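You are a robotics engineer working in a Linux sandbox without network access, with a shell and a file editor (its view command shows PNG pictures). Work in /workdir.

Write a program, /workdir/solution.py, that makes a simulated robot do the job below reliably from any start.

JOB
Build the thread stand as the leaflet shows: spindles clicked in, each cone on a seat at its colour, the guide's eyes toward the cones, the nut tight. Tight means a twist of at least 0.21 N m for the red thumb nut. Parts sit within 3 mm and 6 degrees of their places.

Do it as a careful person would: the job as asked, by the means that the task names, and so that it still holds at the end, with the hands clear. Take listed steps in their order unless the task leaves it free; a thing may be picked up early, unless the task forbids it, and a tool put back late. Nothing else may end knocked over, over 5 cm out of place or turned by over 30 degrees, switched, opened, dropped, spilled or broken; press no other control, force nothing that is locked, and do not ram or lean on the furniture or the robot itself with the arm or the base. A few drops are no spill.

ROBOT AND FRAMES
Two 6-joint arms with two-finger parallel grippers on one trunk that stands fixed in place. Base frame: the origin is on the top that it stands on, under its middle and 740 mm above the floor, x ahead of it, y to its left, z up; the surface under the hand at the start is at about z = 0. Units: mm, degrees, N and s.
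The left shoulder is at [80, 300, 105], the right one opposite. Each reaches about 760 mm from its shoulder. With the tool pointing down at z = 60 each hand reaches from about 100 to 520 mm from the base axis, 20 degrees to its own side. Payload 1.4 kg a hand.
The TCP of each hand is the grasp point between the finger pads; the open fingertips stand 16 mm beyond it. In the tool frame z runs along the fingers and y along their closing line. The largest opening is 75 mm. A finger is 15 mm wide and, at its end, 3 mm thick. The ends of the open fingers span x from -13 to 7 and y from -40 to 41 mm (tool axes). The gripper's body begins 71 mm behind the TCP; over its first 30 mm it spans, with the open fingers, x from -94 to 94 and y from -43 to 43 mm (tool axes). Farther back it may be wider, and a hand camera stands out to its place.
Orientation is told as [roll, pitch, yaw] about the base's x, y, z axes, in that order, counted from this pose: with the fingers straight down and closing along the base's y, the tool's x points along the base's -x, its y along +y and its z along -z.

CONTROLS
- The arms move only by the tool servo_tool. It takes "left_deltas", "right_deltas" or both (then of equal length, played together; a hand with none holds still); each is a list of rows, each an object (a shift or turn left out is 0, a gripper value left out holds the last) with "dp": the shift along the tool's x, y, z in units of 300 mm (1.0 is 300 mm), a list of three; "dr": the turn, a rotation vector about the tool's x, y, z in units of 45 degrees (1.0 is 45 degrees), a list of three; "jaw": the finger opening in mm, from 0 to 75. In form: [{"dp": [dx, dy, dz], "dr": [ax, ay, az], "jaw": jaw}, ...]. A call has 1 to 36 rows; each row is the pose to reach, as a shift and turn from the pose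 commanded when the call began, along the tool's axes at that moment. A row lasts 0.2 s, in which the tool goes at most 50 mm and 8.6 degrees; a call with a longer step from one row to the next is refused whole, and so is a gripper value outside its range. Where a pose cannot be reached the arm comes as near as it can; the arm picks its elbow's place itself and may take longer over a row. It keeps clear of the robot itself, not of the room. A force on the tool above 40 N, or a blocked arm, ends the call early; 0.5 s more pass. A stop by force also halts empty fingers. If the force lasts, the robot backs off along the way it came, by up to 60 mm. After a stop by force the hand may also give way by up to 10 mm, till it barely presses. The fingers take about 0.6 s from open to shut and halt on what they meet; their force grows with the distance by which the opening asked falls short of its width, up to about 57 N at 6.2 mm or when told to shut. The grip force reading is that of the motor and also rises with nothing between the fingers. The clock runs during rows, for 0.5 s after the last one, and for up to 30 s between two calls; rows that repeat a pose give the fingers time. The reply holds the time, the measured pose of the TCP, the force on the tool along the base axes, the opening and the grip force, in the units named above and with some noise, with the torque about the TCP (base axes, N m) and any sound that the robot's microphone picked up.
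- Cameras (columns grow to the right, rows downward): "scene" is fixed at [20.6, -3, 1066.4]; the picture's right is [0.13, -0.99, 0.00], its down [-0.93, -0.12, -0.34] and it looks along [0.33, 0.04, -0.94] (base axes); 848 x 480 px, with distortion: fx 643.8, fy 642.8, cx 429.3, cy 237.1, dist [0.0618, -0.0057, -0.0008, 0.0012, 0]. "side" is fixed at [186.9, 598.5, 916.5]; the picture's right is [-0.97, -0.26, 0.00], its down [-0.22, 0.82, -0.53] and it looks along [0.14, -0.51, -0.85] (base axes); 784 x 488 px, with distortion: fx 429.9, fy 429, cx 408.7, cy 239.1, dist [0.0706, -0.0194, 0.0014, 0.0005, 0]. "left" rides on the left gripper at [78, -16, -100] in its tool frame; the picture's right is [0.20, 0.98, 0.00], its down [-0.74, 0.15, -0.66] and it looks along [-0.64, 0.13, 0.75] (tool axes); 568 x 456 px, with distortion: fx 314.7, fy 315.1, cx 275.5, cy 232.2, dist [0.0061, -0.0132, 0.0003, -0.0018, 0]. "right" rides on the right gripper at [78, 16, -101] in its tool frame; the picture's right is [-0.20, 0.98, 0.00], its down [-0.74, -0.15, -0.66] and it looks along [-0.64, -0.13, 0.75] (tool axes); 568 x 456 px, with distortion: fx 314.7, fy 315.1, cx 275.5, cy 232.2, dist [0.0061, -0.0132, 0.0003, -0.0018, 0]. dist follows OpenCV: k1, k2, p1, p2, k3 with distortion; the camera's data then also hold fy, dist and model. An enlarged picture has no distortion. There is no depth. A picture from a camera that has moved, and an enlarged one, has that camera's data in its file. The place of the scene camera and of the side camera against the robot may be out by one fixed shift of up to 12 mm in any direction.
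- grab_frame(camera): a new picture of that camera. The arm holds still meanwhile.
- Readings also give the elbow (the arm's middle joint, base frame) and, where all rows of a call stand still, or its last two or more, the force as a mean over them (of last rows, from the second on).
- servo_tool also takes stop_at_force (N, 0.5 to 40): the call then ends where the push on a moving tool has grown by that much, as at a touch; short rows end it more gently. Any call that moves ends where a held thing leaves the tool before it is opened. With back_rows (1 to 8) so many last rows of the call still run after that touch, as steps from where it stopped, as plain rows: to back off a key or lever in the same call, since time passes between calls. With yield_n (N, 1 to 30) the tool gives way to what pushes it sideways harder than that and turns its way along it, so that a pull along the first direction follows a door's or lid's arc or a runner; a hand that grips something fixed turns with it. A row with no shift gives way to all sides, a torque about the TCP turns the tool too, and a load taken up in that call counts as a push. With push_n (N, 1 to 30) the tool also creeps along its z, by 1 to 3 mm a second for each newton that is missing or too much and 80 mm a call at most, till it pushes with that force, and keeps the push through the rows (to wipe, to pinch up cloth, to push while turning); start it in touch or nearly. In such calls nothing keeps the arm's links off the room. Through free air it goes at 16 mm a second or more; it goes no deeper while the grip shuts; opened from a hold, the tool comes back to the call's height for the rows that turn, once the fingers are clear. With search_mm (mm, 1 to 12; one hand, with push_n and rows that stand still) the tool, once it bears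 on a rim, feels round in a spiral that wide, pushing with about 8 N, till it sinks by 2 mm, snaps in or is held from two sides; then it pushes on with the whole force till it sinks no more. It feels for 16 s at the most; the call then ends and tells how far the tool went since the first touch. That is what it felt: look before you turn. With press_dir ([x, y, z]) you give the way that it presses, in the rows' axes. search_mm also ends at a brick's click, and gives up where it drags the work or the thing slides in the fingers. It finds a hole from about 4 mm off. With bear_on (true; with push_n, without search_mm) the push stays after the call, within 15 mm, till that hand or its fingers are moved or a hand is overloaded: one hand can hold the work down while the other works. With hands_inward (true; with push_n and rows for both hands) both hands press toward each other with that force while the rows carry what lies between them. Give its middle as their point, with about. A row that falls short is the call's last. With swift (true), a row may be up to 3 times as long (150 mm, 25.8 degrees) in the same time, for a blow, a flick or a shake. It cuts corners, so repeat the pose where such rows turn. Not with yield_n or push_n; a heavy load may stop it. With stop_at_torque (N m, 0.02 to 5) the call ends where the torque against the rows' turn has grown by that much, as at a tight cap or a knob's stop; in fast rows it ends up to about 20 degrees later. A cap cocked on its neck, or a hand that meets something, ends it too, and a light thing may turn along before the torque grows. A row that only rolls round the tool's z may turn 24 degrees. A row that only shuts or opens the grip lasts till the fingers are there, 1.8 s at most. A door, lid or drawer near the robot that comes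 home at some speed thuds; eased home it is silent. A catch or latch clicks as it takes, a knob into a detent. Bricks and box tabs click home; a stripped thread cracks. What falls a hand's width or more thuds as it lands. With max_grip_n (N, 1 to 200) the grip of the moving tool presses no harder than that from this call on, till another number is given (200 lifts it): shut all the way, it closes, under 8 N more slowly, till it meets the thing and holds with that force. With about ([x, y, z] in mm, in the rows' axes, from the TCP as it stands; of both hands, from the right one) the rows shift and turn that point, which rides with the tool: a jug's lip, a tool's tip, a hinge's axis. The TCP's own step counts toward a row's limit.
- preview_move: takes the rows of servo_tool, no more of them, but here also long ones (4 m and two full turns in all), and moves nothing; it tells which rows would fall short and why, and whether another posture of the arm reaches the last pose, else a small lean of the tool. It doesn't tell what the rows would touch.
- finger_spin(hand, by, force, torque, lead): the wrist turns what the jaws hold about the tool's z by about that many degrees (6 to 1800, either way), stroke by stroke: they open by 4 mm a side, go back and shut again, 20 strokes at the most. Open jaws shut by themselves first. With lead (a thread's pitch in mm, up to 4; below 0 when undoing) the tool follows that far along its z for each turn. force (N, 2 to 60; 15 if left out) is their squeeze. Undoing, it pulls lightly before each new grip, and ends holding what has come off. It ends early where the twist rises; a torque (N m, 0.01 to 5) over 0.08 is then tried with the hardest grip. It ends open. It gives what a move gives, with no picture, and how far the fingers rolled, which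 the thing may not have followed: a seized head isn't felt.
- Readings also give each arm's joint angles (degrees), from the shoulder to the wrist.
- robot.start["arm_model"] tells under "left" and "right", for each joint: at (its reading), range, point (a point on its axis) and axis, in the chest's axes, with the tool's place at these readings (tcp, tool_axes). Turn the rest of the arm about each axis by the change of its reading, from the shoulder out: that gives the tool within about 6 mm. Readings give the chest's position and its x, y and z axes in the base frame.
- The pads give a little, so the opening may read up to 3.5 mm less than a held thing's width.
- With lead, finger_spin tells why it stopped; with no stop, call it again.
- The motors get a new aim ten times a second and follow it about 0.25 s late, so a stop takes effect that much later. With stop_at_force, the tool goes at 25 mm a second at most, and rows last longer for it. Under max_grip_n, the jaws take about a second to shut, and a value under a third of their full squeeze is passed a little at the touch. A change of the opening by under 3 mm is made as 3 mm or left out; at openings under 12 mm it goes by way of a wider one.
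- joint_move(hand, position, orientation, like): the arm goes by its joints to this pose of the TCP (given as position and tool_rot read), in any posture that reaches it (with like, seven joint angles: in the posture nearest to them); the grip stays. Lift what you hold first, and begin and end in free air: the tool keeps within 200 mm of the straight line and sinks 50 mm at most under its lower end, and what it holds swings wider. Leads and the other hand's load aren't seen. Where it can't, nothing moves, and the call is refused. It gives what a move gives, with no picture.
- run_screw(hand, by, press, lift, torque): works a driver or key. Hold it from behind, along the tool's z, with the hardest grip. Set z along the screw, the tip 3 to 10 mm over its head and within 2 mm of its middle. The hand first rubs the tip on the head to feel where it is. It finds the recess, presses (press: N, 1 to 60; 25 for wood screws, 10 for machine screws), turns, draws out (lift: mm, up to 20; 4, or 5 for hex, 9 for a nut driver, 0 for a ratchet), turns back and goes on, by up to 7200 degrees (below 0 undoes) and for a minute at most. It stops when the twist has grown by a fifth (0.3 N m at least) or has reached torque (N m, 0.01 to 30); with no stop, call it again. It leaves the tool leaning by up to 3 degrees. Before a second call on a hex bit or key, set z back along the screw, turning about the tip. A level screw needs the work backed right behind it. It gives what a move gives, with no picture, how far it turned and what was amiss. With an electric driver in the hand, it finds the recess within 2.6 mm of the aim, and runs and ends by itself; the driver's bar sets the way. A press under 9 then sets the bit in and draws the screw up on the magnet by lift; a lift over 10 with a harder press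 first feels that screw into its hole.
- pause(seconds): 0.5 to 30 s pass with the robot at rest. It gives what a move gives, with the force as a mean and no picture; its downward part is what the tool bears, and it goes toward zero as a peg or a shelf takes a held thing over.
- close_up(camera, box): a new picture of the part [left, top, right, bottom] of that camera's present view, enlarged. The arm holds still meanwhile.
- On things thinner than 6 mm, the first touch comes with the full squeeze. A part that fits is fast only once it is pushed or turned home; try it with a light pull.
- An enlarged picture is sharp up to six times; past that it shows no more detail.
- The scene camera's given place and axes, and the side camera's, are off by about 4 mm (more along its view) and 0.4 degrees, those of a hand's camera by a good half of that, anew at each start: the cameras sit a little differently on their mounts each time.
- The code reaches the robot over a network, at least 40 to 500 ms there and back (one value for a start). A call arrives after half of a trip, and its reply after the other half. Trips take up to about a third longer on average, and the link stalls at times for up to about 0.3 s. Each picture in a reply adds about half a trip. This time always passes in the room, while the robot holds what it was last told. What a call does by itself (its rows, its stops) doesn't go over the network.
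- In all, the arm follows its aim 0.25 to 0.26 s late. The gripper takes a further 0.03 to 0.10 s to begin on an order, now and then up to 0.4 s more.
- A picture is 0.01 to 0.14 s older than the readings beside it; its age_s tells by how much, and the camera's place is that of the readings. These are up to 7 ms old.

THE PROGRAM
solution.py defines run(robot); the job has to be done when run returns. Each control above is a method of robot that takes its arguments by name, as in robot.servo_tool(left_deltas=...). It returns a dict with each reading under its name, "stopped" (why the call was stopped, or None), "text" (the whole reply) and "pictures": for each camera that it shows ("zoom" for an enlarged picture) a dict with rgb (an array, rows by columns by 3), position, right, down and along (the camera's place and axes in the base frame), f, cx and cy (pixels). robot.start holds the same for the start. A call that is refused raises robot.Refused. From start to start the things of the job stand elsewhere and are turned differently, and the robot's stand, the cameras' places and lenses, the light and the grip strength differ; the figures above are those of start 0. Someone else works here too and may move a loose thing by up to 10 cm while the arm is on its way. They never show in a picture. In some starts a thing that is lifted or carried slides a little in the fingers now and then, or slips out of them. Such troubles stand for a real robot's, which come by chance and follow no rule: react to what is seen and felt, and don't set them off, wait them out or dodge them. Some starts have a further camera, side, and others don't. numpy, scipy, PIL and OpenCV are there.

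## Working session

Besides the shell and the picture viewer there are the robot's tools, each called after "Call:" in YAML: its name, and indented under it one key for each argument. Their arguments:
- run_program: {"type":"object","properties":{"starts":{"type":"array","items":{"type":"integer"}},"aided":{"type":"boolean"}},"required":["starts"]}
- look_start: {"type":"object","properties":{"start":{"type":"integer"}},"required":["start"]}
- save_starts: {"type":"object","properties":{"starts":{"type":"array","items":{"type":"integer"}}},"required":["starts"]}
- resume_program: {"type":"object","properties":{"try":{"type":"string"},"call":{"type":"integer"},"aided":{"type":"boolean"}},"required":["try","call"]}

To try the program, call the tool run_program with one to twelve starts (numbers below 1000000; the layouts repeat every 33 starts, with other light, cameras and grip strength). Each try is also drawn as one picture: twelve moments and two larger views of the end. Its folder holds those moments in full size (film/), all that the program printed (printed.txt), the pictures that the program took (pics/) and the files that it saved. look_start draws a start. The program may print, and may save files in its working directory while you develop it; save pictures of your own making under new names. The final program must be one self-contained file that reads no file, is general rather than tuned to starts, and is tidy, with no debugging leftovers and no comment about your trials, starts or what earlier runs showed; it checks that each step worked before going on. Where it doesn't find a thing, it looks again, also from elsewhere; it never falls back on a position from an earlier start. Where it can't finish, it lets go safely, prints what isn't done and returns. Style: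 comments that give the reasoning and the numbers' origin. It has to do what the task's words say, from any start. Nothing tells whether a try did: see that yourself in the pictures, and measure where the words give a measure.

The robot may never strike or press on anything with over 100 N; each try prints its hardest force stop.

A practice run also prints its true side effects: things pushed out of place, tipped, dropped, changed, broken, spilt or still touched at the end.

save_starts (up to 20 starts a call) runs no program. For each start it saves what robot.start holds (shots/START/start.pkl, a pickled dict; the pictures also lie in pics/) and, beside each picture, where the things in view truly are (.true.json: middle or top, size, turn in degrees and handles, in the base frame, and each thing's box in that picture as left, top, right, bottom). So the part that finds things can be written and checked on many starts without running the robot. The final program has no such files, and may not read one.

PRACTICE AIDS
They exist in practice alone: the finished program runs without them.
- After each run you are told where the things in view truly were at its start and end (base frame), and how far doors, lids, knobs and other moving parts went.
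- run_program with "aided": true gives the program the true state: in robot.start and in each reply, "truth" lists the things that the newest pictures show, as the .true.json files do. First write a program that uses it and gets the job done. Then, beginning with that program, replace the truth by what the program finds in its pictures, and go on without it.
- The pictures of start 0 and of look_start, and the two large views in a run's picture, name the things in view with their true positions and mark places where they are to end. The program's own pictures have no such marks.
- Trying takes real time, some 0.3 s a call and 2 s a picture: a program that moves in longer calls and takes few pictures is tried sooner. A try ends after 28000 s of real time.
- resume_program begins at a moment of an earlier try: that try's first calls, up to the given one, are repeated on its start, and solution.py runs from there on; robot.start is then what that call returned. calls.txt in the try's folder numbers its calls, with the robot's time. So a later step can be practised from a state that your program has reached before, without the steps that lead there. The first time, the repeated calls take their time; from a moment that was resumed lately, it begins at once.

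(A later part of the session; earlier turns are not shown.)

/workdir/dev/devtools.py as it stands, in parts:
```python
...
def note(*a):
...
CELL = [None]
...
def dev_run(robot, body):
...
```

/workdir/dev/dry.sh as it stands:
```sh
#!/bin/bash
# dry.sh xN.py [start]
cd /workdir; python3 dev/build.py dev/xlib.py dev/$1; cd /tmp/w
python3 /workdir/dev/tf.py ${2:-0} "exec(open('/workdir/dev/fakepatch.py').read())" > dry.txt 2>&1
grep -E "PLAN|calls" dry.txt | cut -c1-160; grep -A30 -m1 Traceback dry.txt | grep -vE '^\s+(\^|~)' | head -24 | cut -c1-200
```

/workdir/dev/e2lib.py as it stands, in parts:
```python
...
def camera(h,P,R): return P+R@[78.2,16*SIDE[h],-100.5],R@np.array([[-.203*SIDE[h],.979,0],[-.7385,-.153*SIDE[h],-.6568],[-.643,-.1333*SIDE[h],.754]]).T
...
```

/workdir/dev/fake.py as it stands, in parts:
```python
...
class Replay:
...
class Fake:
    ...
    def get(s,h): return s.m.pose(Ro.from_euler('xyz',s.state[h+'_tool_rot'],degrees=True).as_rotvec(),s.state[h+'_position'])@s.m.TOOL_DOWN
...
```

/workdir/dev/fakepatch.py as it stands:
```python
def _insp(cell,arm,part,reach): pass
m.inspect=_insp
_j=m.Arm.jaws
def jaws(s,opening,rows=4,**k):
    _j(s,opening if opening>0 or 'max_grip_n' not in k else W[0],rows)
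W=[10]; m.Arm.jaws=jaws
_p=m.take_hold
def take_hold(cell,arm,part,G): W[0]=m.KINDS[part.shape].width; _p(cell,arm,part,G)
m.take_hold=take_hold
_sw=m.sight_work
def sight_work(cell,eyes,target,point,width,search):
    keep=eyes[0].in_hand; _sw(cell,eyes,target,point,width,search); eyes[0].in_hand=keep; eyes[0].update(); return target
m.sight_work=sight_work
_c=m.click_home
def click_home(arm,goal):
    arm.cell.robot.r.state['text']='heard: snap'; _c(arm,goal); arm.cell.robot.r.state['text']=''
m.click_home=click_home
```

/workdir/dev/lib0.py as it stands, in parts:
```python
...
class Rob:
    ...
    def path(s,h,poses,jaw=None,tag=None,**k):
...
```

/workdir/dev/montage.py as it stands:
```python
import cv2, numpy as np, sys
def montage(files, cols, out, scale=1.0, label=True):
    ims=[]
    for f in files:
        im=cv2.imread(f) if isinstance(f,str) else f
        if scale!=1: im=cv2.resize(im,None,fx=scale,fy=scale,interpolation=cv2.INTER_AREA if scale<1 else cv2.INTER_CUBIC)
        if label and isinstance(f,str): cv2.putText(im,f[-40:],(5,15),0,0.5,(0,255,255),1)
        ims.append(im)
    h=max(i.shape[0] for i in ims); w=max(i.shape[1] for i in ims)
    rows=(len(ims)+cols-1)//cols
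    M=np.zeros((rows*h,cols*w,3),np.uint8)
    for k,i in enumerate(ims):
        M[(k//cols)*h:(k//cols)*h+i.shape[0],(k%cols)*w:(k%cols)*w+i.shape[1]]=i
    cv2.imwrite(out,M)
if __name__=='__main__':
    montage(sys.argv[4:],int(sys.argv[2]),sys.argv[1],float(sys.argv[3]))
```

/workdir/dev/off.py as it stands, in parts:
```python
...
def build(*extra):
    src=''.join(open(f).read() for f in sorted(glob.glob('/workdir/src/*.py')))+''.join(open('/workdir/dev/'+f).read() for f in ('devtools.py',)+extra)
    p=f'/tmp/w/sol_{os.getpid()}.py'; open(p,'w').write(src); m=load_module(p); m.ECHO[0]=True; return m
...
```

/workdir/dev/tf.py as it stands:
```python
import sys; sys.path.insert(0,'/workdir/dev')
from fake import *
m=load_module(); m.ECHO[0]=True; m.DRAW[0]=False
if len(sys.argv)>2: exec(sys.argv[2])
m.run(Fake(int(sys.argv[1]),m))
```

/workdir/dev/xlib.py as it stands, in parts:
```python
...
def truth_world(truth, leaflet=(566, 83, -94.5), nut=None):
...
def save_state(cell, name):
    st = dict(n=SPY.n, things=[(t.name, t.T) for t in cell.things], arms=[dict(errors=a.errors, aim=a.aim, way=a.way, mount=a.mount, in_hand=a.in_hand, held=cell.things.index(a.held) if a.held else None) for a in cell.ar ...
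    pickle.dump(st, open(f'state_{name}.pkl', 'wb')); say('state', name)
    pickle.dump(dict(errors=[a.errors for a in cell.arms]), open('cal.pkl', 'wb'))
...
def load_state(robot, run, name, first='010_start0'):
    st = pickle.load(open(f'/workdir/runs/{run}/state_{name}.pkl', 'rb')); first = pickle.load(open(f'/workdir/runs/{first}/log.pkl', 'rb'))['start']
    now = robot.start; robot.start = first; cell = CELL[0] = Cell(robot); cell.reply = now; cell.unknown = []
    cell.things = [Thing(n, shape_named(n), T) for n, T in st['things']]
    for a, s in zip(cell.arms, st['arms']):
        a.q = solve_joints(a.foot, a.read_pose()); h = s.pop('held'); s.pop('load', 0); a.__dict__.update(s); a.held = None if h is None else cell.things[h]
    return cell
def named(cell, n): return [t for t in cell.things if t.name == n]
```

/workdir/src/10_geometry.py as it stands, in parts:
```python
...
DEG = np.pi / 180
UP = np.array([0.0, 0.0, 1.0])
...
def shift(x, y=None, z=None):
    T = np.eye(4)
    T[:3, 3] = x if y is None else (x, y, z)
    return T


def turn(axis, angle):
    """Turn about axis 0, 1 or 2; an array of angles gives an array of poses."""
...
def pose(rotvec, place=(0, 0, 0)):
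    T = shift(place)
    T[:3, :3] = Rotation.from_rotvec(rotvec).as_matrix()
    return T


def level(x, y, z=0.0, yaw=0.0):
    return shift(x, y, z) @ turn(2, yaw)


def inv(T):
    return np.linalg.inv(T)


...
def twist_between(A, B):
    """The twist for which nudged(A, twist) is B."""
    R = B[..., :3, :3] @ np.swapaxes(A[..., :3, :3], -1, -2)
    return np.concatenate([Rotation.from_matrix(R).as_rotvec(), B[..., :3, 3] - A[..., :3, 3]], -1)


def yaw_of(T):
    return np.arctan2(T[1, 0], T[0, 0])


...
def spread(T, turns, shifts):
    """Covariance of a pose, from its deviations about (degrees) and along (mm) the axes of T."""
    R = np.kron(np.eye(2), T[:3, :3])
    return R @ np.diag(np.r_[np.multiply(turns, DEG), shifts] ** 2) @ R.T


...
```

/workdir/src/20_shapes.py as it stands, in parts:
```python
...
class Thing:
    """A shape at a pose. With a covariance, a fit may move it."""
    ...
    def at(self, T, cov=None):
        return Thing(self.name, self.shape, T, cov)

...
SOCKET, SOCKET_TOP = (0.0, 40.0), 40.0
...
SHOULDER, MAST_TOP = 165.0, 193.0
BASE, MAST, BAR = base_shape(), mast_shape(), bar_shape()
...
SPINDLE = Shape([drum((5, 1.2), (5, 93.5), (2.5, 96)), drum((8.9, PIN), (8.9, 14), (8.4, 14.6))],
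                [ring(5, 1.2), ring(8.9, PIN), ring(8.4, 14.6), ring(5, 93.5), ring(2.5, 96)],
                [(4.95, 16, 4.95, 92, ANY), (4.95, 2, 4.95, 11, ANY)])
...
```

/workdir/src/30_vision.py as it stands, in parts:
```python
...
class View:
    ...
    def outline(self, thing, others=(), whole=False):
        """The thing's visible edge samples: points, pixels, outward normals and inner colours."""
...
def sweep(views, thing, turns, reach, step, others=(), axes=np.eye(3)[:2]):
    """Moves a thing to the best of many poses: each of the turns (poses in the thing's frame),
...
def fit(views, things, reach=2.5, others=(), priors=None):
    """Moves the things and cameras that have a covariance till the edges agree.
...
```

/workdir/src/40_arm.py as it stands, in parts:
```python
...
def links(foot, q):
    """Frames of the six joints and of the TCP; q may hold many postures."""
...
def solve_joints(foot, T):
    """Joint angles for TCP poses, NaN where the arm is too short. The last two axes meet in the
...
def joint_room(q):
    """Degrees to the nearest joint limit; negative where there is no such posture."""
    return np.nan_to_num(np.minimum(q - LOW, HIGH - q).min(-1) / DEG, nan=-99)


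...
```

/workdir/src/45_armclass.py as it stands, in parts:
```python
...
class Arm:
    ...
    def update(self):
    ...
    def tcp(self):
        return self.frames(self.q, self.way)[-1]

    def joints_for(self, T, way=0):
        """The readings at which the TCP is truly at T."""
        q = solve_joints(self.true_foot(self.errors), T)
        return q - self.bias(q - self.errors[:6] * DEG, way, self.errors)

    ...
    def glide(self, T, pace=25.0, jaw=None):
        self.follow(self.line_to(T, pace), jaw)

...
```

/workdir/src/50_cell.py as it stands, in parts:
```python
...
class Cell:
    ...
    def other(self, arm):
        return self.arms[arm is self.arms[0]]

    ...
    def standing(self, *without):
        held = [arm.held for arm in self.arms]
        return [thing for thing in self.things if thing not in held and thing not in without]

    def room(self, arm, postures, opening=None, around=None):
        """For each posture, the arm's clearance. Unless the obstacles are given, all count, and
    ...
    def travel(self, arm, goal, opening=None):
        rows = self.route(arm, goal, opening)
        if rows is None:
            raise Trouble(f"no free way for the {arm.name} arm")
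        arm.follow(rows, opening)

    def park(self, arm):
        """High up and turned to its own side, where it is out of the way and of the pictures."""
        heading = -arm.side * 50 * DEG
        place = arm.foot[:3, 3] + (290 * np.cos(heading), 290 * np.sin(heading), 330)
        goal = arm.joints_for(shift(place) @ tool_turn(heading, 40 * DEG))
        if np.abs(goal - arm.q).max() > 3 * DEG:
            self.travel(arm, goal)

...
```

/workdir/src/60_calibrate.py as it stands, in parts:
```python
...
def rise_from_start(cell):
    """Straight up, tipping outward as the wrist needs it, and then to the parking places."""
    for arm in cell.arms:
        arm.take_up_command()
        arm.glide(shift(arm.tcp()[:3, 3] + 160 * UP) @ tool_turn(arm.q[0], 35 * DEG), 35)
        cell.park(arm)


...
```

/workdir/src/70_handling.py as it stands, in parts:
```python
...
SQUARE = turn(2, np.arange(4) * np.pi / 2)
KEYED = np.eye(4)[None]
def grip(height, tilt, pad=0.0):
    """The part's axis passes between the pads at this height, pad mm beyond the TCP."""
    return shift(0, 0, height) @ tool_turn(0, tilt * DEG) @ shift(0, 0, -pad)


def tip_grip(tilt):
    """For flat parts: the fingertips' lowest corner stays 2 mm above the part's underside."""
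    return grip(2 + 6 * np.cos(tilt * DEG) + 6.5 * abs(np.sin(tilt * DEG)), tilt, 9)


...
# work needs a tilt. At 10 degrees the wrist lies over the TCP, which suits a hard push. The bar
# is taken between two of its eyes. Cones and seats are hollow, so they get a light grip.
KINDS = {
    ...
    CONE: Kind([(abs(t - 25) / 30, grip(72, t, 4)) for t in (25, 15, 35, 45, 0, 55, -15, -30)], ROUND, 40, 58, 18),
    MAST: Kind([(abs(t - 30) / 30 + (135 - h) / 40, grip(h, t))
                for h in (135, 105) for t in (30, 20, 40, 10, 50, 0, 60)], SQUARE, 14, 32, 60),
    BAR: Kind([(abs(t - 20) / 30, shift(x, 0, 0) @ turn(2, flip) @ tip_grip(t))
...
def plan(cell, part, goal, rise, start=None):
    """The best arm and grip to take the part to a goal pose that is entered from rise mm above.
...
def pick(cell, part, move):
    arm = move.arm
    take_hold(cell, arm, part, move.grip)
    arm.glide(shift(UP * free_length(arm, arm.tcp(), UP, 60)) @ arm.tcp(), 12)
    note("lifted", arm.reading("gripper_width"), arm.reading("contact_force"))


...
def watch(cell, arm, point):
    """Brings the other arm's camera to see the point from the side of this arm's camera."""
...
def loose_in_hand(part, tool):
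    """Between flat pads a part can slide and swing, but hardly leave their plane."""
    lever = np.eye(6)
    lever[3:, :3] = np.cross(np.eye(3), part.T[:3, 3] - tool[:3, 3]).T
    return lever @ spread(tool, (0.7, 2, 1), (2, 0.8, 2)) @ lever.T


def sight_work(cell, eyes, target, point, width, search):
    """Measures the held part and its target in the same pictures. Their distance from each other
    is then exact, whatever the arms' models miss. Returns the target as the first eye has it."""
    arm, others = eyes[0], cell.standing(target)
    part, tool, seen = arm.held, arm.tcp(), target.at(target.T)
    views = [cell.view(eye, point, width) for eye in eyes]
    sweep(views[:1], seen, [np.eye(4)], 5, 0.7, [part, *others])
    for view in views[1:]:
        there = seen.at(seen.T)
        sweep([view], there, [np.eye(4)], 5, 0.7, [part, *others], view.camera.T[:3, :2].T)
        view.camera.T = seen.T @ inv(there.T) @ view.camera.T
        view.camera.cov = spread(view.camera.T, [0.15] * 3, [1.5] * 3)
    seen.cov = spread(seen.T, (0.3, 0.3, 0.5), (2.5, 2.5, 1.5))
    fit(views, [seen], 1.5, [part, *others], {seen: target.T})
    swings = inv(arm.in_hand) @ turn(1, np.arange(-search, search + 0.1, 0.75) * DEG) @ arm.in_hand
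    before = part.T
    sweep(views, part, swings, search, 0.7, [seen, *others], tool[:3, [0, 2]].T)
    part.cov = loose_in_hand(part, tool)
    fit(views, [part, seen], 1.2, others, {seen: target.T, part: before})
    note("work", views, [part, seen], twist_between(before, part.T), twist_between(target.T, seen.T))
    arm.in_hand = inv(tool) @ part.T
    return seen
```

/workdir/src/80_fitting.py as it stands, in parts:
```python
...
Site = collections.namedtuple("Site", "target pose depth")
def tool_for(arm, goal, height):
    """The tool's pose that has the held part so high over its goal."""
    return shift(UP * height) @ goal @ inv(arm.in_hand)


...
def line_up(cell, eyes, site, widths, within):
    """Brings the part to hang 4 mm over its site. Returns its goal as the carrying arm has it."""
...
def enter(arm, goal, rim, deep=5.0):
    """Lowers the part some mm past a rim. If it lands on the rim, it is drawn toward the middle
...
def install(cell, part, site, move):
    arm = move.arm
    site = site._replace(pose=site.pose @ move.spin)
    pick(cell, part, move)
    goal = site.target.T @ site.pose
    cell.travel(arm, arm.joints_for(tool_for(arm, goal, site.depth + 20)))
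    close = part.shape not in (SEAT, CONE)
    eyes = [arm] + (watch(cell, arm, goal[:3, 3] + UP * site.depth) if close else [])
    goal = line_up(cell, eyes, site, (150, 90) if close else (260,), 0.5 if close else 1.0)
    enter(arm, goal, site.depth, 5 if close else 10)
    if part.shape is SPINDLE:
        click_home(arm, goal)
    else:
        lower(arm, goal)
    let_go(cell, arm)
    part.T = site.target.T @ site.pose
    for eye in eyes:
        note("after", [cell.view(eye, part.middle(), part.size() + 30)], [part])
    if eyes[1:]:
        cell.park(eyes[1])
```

View /workdir/dev/m1.png

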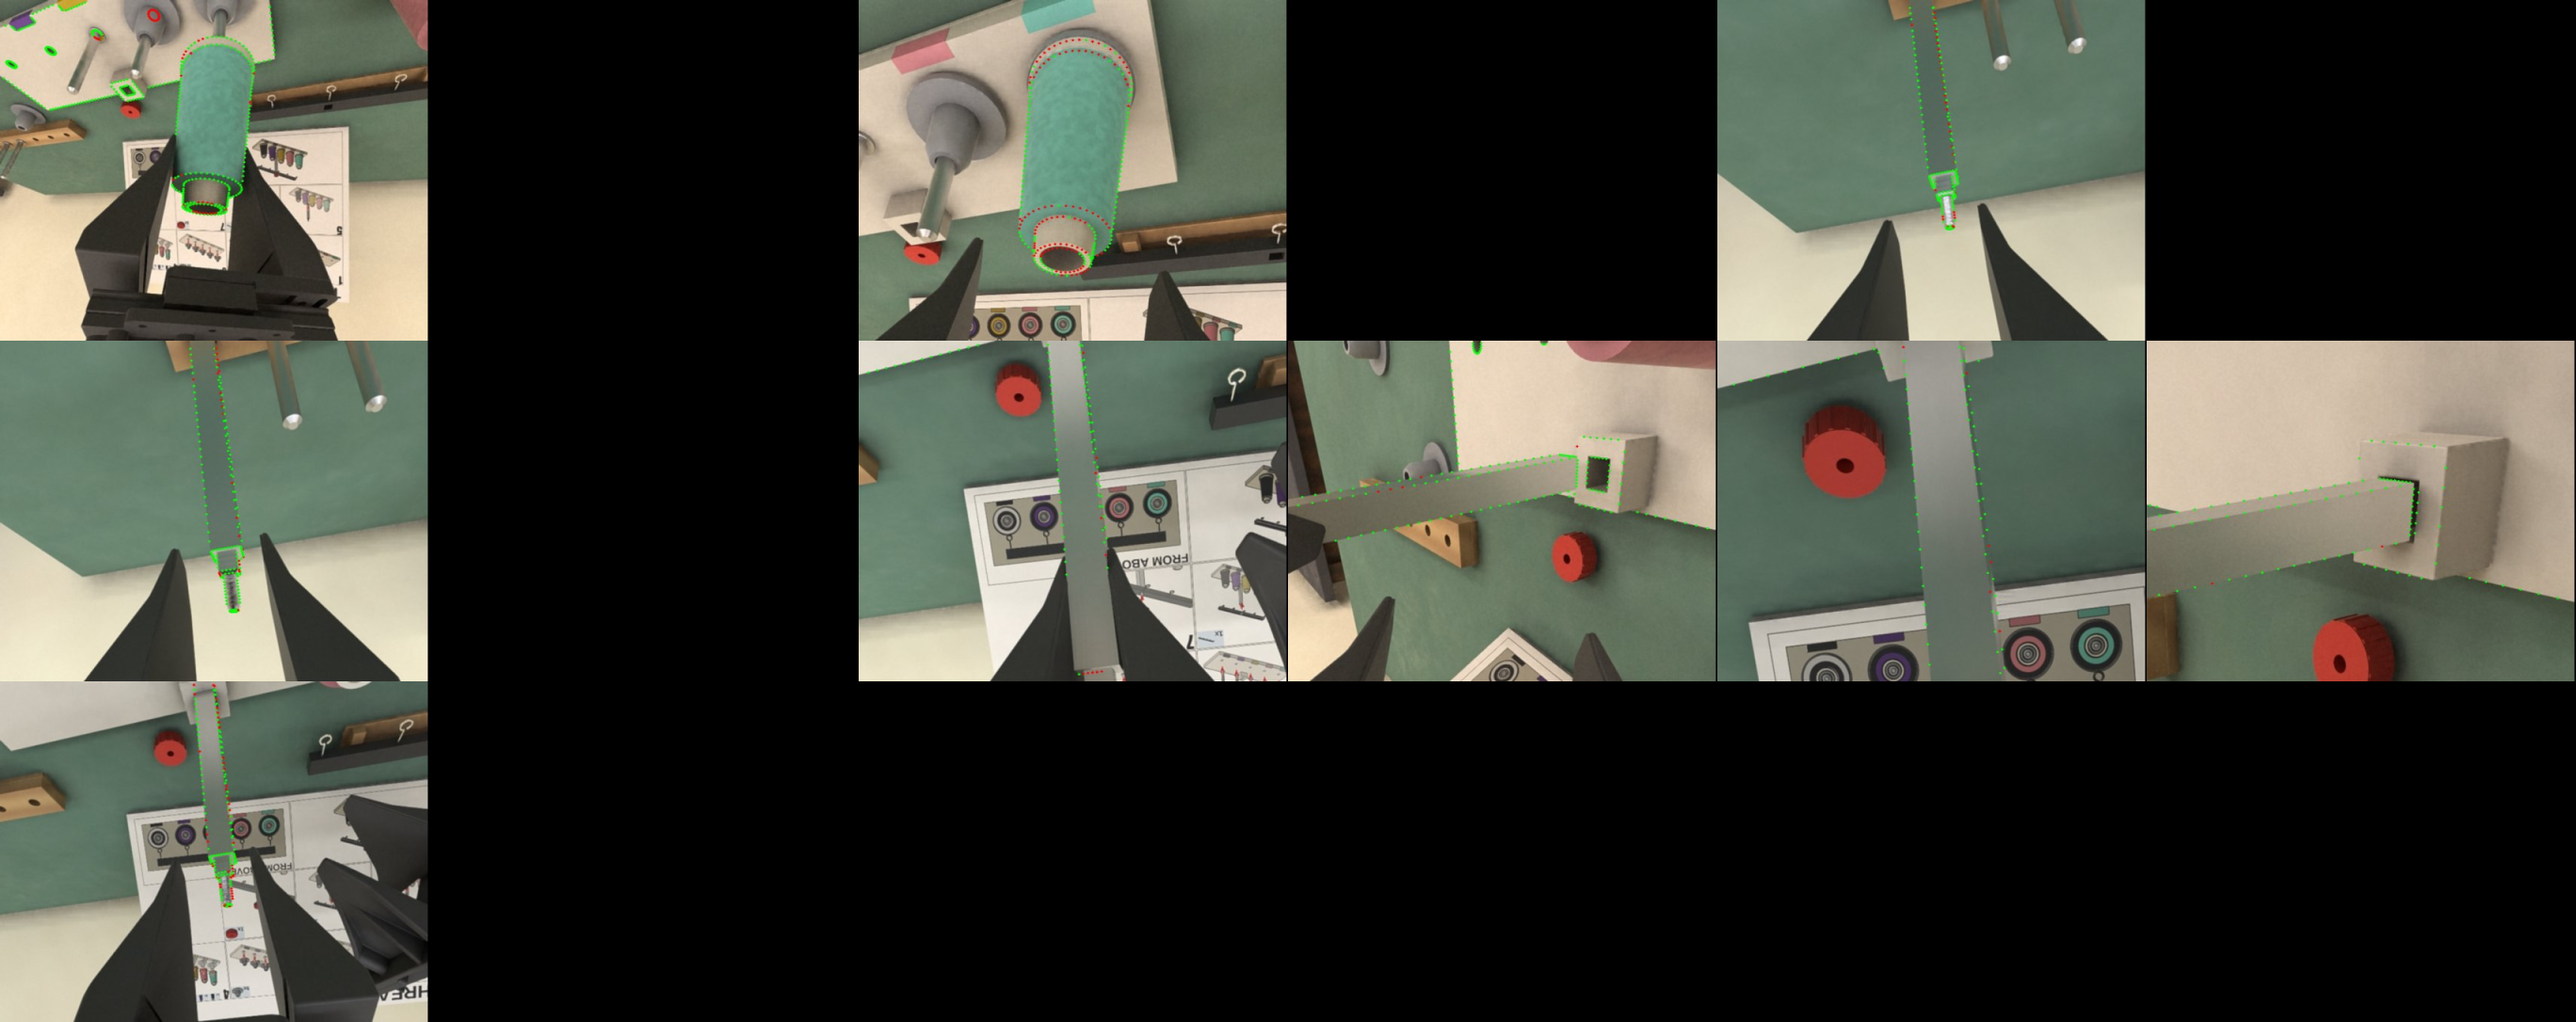

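```bash
cd /tmp/w; cat > t.py <<'EOF'
import sys; sys.path.insert(0,'/workdir/dev')
from off import *
m=build('xlib.py')
for run,st,first in(('016_start0',('014_start0','seats'),0),('014_start0',('010_start0','cal'),0)):
    R=Replay(run); c=m.load_state(R,*st); aim={a.name:m.links(a.foot,a.aim)[-1] for a in c.arms}
    for e in R.log:
        if 'left_position' not in e['reply']: continue
        q0={a.name:a.q for a in c.arms}; c.reply=e['reply']; [a.update() for a in c.arms]
        for a in c.arms:
            rows=e['args'].get(a.name+'_deltas')
            if rows:
                A0=m.solve_joints(a.foot,aim[a.name]); r=rows[-1]; aim[a.name]=aim[a.name]@m.pose(np.array(r['dr'])*np.pi/4,np.array(r['dp'])*300); A1=m.solve_joints(a.foot,aim[a.name])
                if len(rows)==2: print(e['n'],'daim',np.degrees(A1-A0),'dq',np.degrees(a.q-q0[a.name]),'lead',np.degrees(A1-a.q))
EOF
python3 t.py
```

```text
14 daim [-0.   -0.    0.   -0.29  0.19 -0.  ] dq [-0.07 -0.16  0.18 -0.23 -0.01 -0.03] lead [-0.2  -0.66  0.31 -0.81  0.43  0.24]
15 daim [ 0.    0.    0.   -0.21  0.    0.  ] dq [ 0.01  0.02  0.   -0.01 -0.    0.  ] lead [-0.21 -0.68  0.3  -1.    0.43  0.23]
16 daim [ 0.   0.   0.  -0.2  0.   0. ] dq [-0.05 -0.01 -0.02 -0.29  0.02  0.02] lead [-0.16 -0.67  0.32 -0.91  0.41  0.21]
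38 daim [-0.   -0.    0.   -0.38  0.16 -0.  ] dq [-0.06 -0.32  0.47 -0.65 -0.04  0.03] lead [-0.25 -0.73  0.26 -0.76  0.55 -0.16]
68 daim [-0.    0.   -0.   -0.31 -1.04 -0.  ] dq [-0.   -0.01  0.01 -0.34 -0.42 -0.11] lead [ 0.1   0.42 -0.37 -0.62 -0.27 -0.23]
69 daim [-0.    0.    0.    0.   -0.19 -0.  ] dq [-0.03  0.53 -0.39  0.18 -0.32 -0.06] lead [ 0.13 -0.11  0.02 -0.79 -0.14 -0.17]
72 daim [0.   0.   0.   0.   0.72 0.  ] dq [ 0.01  0.01 -0.01 -0.02  0.24  0.  ] lead [ 0.13 -0.11  0.03 -0.78  0.34 -0.17]
73 daim [ 0.   -0.    0.    1.18  0.16  0.  ] dq [-0.01 -0.02  0.02  0.43 -0.   -0.03] lead [ 0.13 -0.09  0.01 -0.02  0.5  -0.14]
74 daim [ 0.    0.    0.   -0.67  0.15  0.  ] dq [ 0.04  0.01 -0.   -0.2   0.13 -0.01] lead [ 0.1  -0.1   0.01 -0.49  0.52 -0.13]
75 daim [-0.   -0.    0.   -0.18  0.05 -0.  ] dq [-0.02  0.   -0.   -0.    0.   -0.01] lead [ 0.11 -0.1   0.01 -0.67  0.57 -0.12]
76 daim [ 0.    0.   -0.   -0.18  0.    0.  ] dq [ 0.01 -0.   -0.01 -0.01  0.05  0.  ] lead [ 0.1  -0.1   0.03 -0.85  0.52 -0.12]
16 daim [ 0.    0.   -0.    1.28  0.72  0.  ] dq [-0.08 -0.23 -0.    0.27  0.1   0.01] lead [-0.14 -1.19 -0.44  0.12  0.42  0.12]
17 daim [-0.    0.    0.   -0.58 -0.   -0.  ] dq [ 0.   -0.15  0.08 -0.21  0.1   0.05] lead [-0.14 -1.04 -0.52 -0.25  0.33  0.07]
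20 daim [-0.    0.    0.    0.68 -0.87 -0.  ] dq [ 0.01 -0.01 -0.06  0.27 -0.12 -0.09] lead [-0.14 -1.02 -0.47  0.16 -0.43  0.16]
21 daim [-0.    0.    0.   -0.59 -0.21 -0.  ] dq [-0.04  0.03 -0.09  0.09 -0.28  0.02] lead [-0.1  -1.05 -0.37 -0.52 -0.35  0.14]
22 daim [ 0.  -0.   0.  -0.1 -0.   0. ] dq [ 0.01 -0.02 -0.02  0.01 -0.    0.01] lead [-0.12 -1.03 -0.36 -0.63 -0.35  0.13]
23 daim [-0.    0.   -0.   -0.09 -0.   -0.  ] dq [ 0.   -0.05 -0.05 -0.35 -0.22  0.01] lead [-0.12 -0.98 -0.31 -0.37 -0.14  0.12]
51 daim [-0.75  0.07  0.87 -0.17  1.21 -0.05] dq [-0.84 -0.03  0.97 -0.37  1.02 -0.12] lead [-0.28  0.34  0.54 -0.37  0.79 -0.12]
56 daim [ 0.    0.    0.    0.   -0.82  0.  ] dq [-0.05 -0.02 -0.01 -0.   -0.44 -0.03] lead [ 0.16 -1.01 -0.54 -0.65 -0.06  0.17]
72 daim [ 0.64 -0.06 -0.73  0.15 -1.01  0.06] dq [ 0.69  0.03 -1.33  0.46 -0.79 -0.01] lead [ 0.3  -0.34 -0.37  0.3  -0.57  0.3 ]
78 daim [-0.    0.    0.   -0.22  0.35 -0.  ] dq [ 0.03  0.07 -0.02 -0.    0.21 -0.04] lead [ 0.25  0.51  0.49 -0.72  0.44  0.36]
79 daim [ 0.   0.   0.  -0.2  0.2  0. ] dq [ 0.03  0.04  0.21 -0.71  0.19  0.03] lead [ 0.22  0.47  0.28 -0.2   0.45  0.33]
81 daim [ 0.    0.    0.   -0.84  0.89  0.  ] dq [-0.01 -0.07 -0.22 -0.26  0.4  -0.04] lead [-0.24  0.4  -0.31 -0.33  0.21 -0.37]
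90 daim [ 0.    0.    0.   -0.06  0.82  0.  ] dq [-0.12  0.04 -0.02 -0.03  0.03 -0.11] lead [-0.18 -1.25  0.69 -0.64  0.43 -0.03]
93 daim [ 0.  -0.   0.  -0.  -0.9  0. ] dq [ 0.04 -0.13  0.25 -0.06 -0.19  0.02] lead [-0.23 -1.12  0.44 -0.58 -0.28 -0.05]
94 daim [ 0.   -0.    0.   -0.16  0.    0.  ] dq [-0.01 -0.02  0.02 -0.18  0.   -0.01] lead [-0.22 -1.1   0.41 -0.56 -0.29 -0.05]
123 daim [ 0.    0.   -0.   -0.08  0.4   0.  ] dq [ 0.07  0.05  0.01 -0.04  0.45 -0.01] lead [ 0.15 -0.7   0.64 -0.74  0.33  0.06]
```

```bash
cd /workdir; python3 - <<'EOF'
p='/workdir/src/70_handling.py'; s=open(p).read()
s=s.replace('''[(abs(t - 30) / 30 + (135 - h) / 40, grip(h, t))
                for h in (135, 105) for t in (30, 20, 40, 10, 50, 0, 60)], SQUARE''','''[(abs(t - 20) / 20, grip(max(MAST_TOP - 67 / np.cos(t * DEG), 100), t, 5))
                for t in (20, 10, 30, 40, 0, 50, 60)], SQUARE''')
s=s.replace("# is taken between two of its eyes. Cones and seats are hollow, so they get a light grip.","# is taken between two of its eyes, and the mast as low as the gripper's body allows, so that the\n# camera sees its foot. Cones and seats are hollow, so they get a light grip.")
a=s.index('def sight_work')
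s=s[:a]+'''def find_near(view, thing, others, reach, axes=np.eye(3)[:2]):
    """Shifts a thing to where a picture shows it, and tells if it does show it."""
    trial = thing.at(thing.T)
    if len(view.outline(thing, others)[0]) < 25 or sweep([view], trial, KEYED, reach, 0.7, others, axes) < 0.4:
        return False
    thing.T = trial.T
    return True


def sight_work(cell, eyes, target, point, width, search):
    """Measures the held part and its target in the same pictures. Their distance from each other
    is then exact, whatever the arms' models miss. Returns the target as the first eye has it."""
    arm, others = eyes[0], cell.standing(target)
    part, tool, seen = arm.held, arm.tcp(), target.at(target.T)
    views = [cell.view(eye, point, width) for eye in eyes]
    ticks = np.arange(-search, search + 0.1, 0.75) * DEG
    before = part.T
    sweep(views[:1], part, inv(arm.in_hand) @ turn(1, ticks) @ arm.in_hand, search, 0.7,
          [seen, *others], tool[:3, [0, 2]].T)
    anchor = seen if find_near(views[0], seen, [part, *others], 5) else part
    for view in views[1:]:
        # The two arms' models differ by a mm or two, so the second camera is set by what both see.
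        there, across = anchor.at(anchor.T), view.camera.T[:3, :2].T
        find_near(view, there, [t for t in (part, seen, *others) if t is not anchor], 5, across)
        view.camera.T = anchor.T @ inv(there.T) @ view.camera.T
        view.camera.cov = spread(view.camera.T, [0.15] * 3, [1.5] * 3)
        if anchor is part:
            find_near(view, seen, [part, *others], 5, across)
    # The mast has play in its socket; the base lies flat.
    seen.cov = spread(seen.T, *(((1, 1, 1.5), (1.5, 1.5, 1)) if target.shape is MAST else ((0.3, 0.3, 0.5), (2.5, 2.5, 1.5))))
    part.cov = loose_in_hand(part, tool)
    fit(views, [part, seen], 1.8, others, {seen: target.T, part: before})
    note("work", views, [part, seen], twist_between(before, part.T), twist_between(target.T, seen.T))
    arm.in_hand = inv(tool) @ part.T
    return seen
'''
open(p,'w').write(s)
p='/workdir/src/80_fitting.py'; s=open(p).read()
s=s.replace('''    if part.shape is SPINDLE:
        click_home''','''    if part.shape is BAR:
        arm.glide(tool_for(arm, goal, 14), 5)
        enter(arm, goal, 11)
    if part.shape is SPINDLE:
        click_home''')
open(p,'w').write(s)
EOF
cat > dev/x8.py <<'EOF'
def body(robot):
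    if type(robot.r).__name__ == "Fake":
        cell = CELL[0] = Cell(robot); cell.things = truth_world(robot.start['truth'], nut=(468, -50, 0)); rise_from_start(cell); cell.unknown = []
        named(cell, 'mast')[0].T = cell.things[0].T @ shift(*SOCKET, 6.5)
    else: cell = load_state(robot, '016_start0', 'mast')
    base = cell.things[0]; mast = named(cell, 'mast')[0]; bar = named(cell, 'bar')[0]; nut = named(cell, 'nut')[0]
    bar.T = level(502.5, 251, 14.5, -90 * DEG); nut.T = level(462, -39.5); mast.T = base.T @ shift(*SOCKET, 6.5)
    def do(part, site):
        move = plan(cell, part, site.target.T @ site.pose, site.depth + 20); note('PLAN', part.name, move.cost, move.arm.name, move.arm.joints_for(part.T @ move.grip) / DEG, move.arm.joints_for(site.target.T @ site.pose @ move.spin @ move.grip) / DEG)
        cell.park(cell.other(move.arm)); install(cell, part, site, move)
    do(bar, Site(mast, shift(0, 0, SHOULDER), MAST_TOP - SHOULDER))
    save_state(cell, 'bar')
    site = Site(mast, shift(0, 0, SHOULDER + 12), 16)
    move = plan(cell, nut, mast.T @ site.pose, 36); arm = move.arm; note('PLAN', move.cost, arm.name, arm.joints_for(mast.T @ site.pose @ move.spin @ move.grip) / DEG)
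    cell.park(cell.other(arm)); site = site._replace(pose=site.pose @ move.spin); pick(cell, nut, move)
    goal = site.target.T @ site.pose
    cell.travel(arm, arm.joints_for(tool_for(arm, goal, site.depth + 20)))
    eyes = [arm] + watch(cell, arm, goal[:3, 3] + UP * site.depth)
    goal = line_up(cell, eyes, site, (110, 70), 0.5)
    for a in np.arange(-120, 121, 15):
        q = arm.joints_for(np.array([tool_for(arm, goal @ turn(2, a * DEG), h) for h in (0, 18)])); note('PLAN', a, joint_room(q).min(), q[1] / DEG)
    pickle.dump(goal, open('goal.pkl', 'wb')); save_state(cell, 'nut')
def run(robot): dev_run(robot, body)
EOF
dev/dry.sh x8.py;  tail -1 runs/016_start0/calls.txt
```

```text
    move = plan(cell, part, site.target.T @ site.pose, site.depth + 20); note('PLAN', part.name, move.cost, move.arm.name, move.arm.joints_for(part.T @ move.gri
    move = plan(cell, part, site.target.T @ site.pose, site.depth + 20); note('PLAN', part.name, move.cost, move.arm.name, move.arm.joints_for(part.T @ move.gri
calls 6 clock 11 real 0 cpu 0
[6] Traceback (most recent call last):
  File "/workdir/solution.py", line 1438, in dev_run
    try: body(SPY)
  File "/workdir/solution.py", line 1484, in body
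    do(bar, Site(mast, shift(0, 0, SHOULDER), MAST_TOP - SHOULDER))
  File "/workdir/solution.py", line 1482, in do
    move = plan(cell, part, site.target.T @ site.pose, site.depth + 20); note('PLAN', part.name, move.cost, move.arm.name, move.arm.joints_for(part.T @ move.grip) / DEG, move.arm.joints_for(site.targe
AttributeError: 'NoneType' object has no attribute 'name'

Traceback (most recent call last):
  File "/workdir/solution.py", line 1438, in dev_run
    try: body(SPY)
  File "/workdir/solution.py", line 1484, in body
    do(bar, Site(mast, shift(0, 0, SHOULDER), MAST_TOP - SHOULDER))
  File "/workdir/solution.py", line 1482, in do
    move = plan(cell, part, site.target.T @ site.pose, site.depth + 20); note('PLAN', part.name, move.cost, move.arm.name, move.arm.joints_for(part.T @ move.grip) / DEG, move.arm.joints_for(site.targe
AttributeError: 'NoneType' object has no attribute 'name'

calls 6 clock 11 real 0 cpu 0
306 611.5 s servo_tool
```

```bash
cd /tmp/w; cat > t.py <<'EOF'
import sys; sys.path.insert(0,'/workdir/dev')
from off import *
m=build('xlib.py'); D=m.DEG
for n in range(33):
    if n==5: continue
    F=Fake(n,m); c=m.Cell(F); c.unknown=[]; W=m.truth_world(F.start['truth']); base=W[0]; bar=[t for t in W if t.name=='bar']
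    c.things=[base]+[m.Thing('cone',m.CONE,base.T@m.shift(*h,25)) for h in m.HOLES]
    goal=base.T@m.shift(*m.SOCKET,6.5+165); out=f'{n:2d} {goal[:2,3].round()} {m.yaw_of(base.T)/D:4.0f} bar {bar[0].T[:3,3].round() if bar else None} {m.yaw_of(bar[0].T)/D if bar else 0:4.0f}'
    for a in c.arms:
        s=''
        for flip in(0,np.pi):
            ok=[]
            for t in range(-25,45,5):
                for x in(-30,30):
                    G=m.shift(x,0,0)@m.turn(2,flip)@m.tip_grip(t); q=a.joints_for(np.array([m.shift(0,0,h)@goal@G for h in(0,40)]+[goal@G@m.shift(0,0,-30)]))
                    if m.joint_room(q).min()>3 and c.room(a,q,36,c.things).min()>4: ok.append(t); break
            if ok: s+=f' f{int(flip>0)}:{ok[0]}..{ok[-1]}'
        best=''
        for t in(15,20,25,30,35,40):
            az=np.arange(0,360,5); T=goal@m.shift(0,0,12)@m.turn(2,az*D)@m.tip_grip(t); q=[a.joints_for(m.shift(0,0,h)@T) for h in(0,19)]
            ok=np.minimum(*map(m.joint_room,q))>3; run=max(map(len,''.join('01'[int(o)] for o in np.r_[ok,ok]).split('0')))*5; best+=f' {run:3d}'
        out+=f' | {a.name[0]}{s:22s} nut{best}'
    print(out)
EOF
python3 t.py
```

```text
 0 [397.   3.]  -89 bar [500. 250.  14.]  -90 | l f0:40..40             nut   0   0  20  80 100 110 | r f1:40..40             nut   0   0   0  75  95 110
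 1 [267.  31.]  -59 bar [537. 130.   0.]  -89 | l f0:20..40             nut   0  80 105 120 125 130 | r                       nut   0  45  90 110 120 125
 2 [367. -29.]   12 bar [573. 211.   0.]   -5 | l                       nut   0   0  25  80 100 110 | r f0:25..40             nut   0   0  75 100 115 125
 3 [ 217. -206.]   90 bar [ 405. -201.    0.]   79 | l f1:35..40             nut   0   0   0   0   0  50 | r                       nut   0  45  75  85  85  90
 4 [415. -69.]  -91 bar [520.  23.   0.]   92 | l                       nut   0   0   0   0  35  75 | r f1:40..40             nut   0   0  65  95 110 120
 6 [388. -83.]  -95 bar [500. 150.  14.]  -90 | l                       nut   0   0   0   0  50  85 | r f0:-25..-25 f1:35..40 nut   0  40  90 105 120 125
 7 [ 410. -150.]  -90 bar [505. -34.   0.]   90 | l                       nut   0   0   0   0   0   0 | r                       nut   0  60  90 110 120 125
 8 [ 308. -266.]  178 bar [395. 324.   0.] -179 | l                       nut   0   0   0   0   0   0 | r f1:20..40             nut  45  85 105 115 115 115
 9 [ 396. -173.]  -99 bar [575. -79.   0.]  -92 | l                       nut   0   0   0   0   0   0 | r f1:35..40             nut   0  75 105 115 125 125
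10 [243. 140.]    4 bar [498. 429.   4.]   97 | l f0:25..40             nut  45  85 105 110 115 115 | r                       nut   0   0   0  50  80 100
11 [ 331. -178.]  101 bar [368. 282.   0.]    1 | l f1:40..40             nut   0   0   0   0   0   0 | r                       nut  50  90 110 120 125 125
12 [ 357. -219.]  -90 bar [ 525. -107.    0.]  -92 | l                       nut   0   0   0   0   0   0 | r                       nut  45  95 105 115 125 125
13 [ 239. -103.]  129 bar [500. 150.  14.]  -90 | l f1:25..40             nut   0   0  45  85 105 115 | r                       nut  50  90 105 115 120 120
14 [ 405. -211.]  -91 bar [544. 100.   0.]  -87 | l                       nut   0   0   0   0   0   0 | r                       nut   0  75 105 115 125 125
15 [ 407. -106.]  -91 bar [462. 253.   0.]  102 | l                       nut   0   0   0   0   0  45 | r f1:40..40             nut   0  35  85 105 115 125
16 [ 315. -116.]   99 bar [492. 183.  14.]   92 | l f1:30..40             nut   0   0   0  10  70  90 | r f0:35..40             nut  40  90 110 120 125 130
17 [ 402. -212.]  -90 bar [442. 142.   0.]   89 | l                       nut   0   0   0   0   0   0 | r                       nut   0  75 105 115 125 125
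18 [270. -81.] -179 bar [525. 345.   0.]  134 | l                       nut   0   0  50  90 110 120 | r f0:-25..-25 f1:25..40 nut  45  95 105 115 125 125
19 [376. -73.]  -74 bar [521. 124.   0.]   80 | l f0:30..40             nut   0   0   0   0  75  95 | r                       nut   0  45  90 105 115 125
20 [ 261. -169.]  178 bar [500. 100.  14.]  -90 | l                       nut   0   0   0   0  35  75 | r f1:20..40             nut  45  85 105 105 115 115
21 [250.   0.]  -53 bar [505. 129.   0.]  -77 | l f0:20..40             nut   0  75 105 115 125 125 | r                       nut   0  75 105 115 125 125
22 [ 209. -214.]   72 bar [565.  80.   0.]  -83 | l                       nut   0   0   0   0   0  45 | r f0:30..40             nut   0  30  65  80  80  80
23 [404. -84.]  -96 bar [500. 200.  14.]  -90 | l                       nut   0   0   0   0  20  70 | r f0:-25..-25 f1:35..40 nut   0   0  80 100 115 120
24 [ 323. -201.]  -85 bar [498.  59.  14.]   94 | l                       nut   0   0   0   0   0   0 | r                       nut  55  95 110 115 125 125
25 [386.  30.]  -84 bar [532.  53.   0.]  -70 | l f0:30..40             nut   0   0  65  95 110 120 | r f1:40..40             nut   0   0   0  65  95 105
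26 [ 249. -110.] -178 bar [529. 205.   0.]   80 | l                       nut   0   0  10  80 100 110 | r f1:25..40             nut  50  90 110 115 120 120
27 [384.  23.]  -87 bar [520. 159.   4.]   89 | l f0:35..40             nut   0   0  65  95 110 120 | r f1:40..40             nut   0   0   0  70  95 110
28 [ 302. -204.]  164 bar [560. -23.   0.]  -89 | l                       nut   0   0   0   0   0   0 | r f1:20..40             nut  50  90 110 110 120 120
29 [251.  34.]  149 bar [507. 396.  14.]  -98 | l f1:20..40             nut  20  90 110 120 125 130 | r                       nut   0  55  90 110 120 125
30 [268.  71.]  -15 bar [378. 240.   0.]   14 | l f0:20..40             nut  40  90 110 120 120 130 | r                       nut   0   0  65  95 110 120
31 [ 314. -201.]  171 bar [455. 296.   0.]   95 | l                       nut   0   0   0   0   0   0 | r f1:20..40             nut  55  95 105 115 120 125
32 [206. -10.]   97 bar [482. 275.  14.]   88 | l f1:20..40             nut   0  80 105 120 125 130 | r f0:20..40             nut  25  90 110 120 125 130
```

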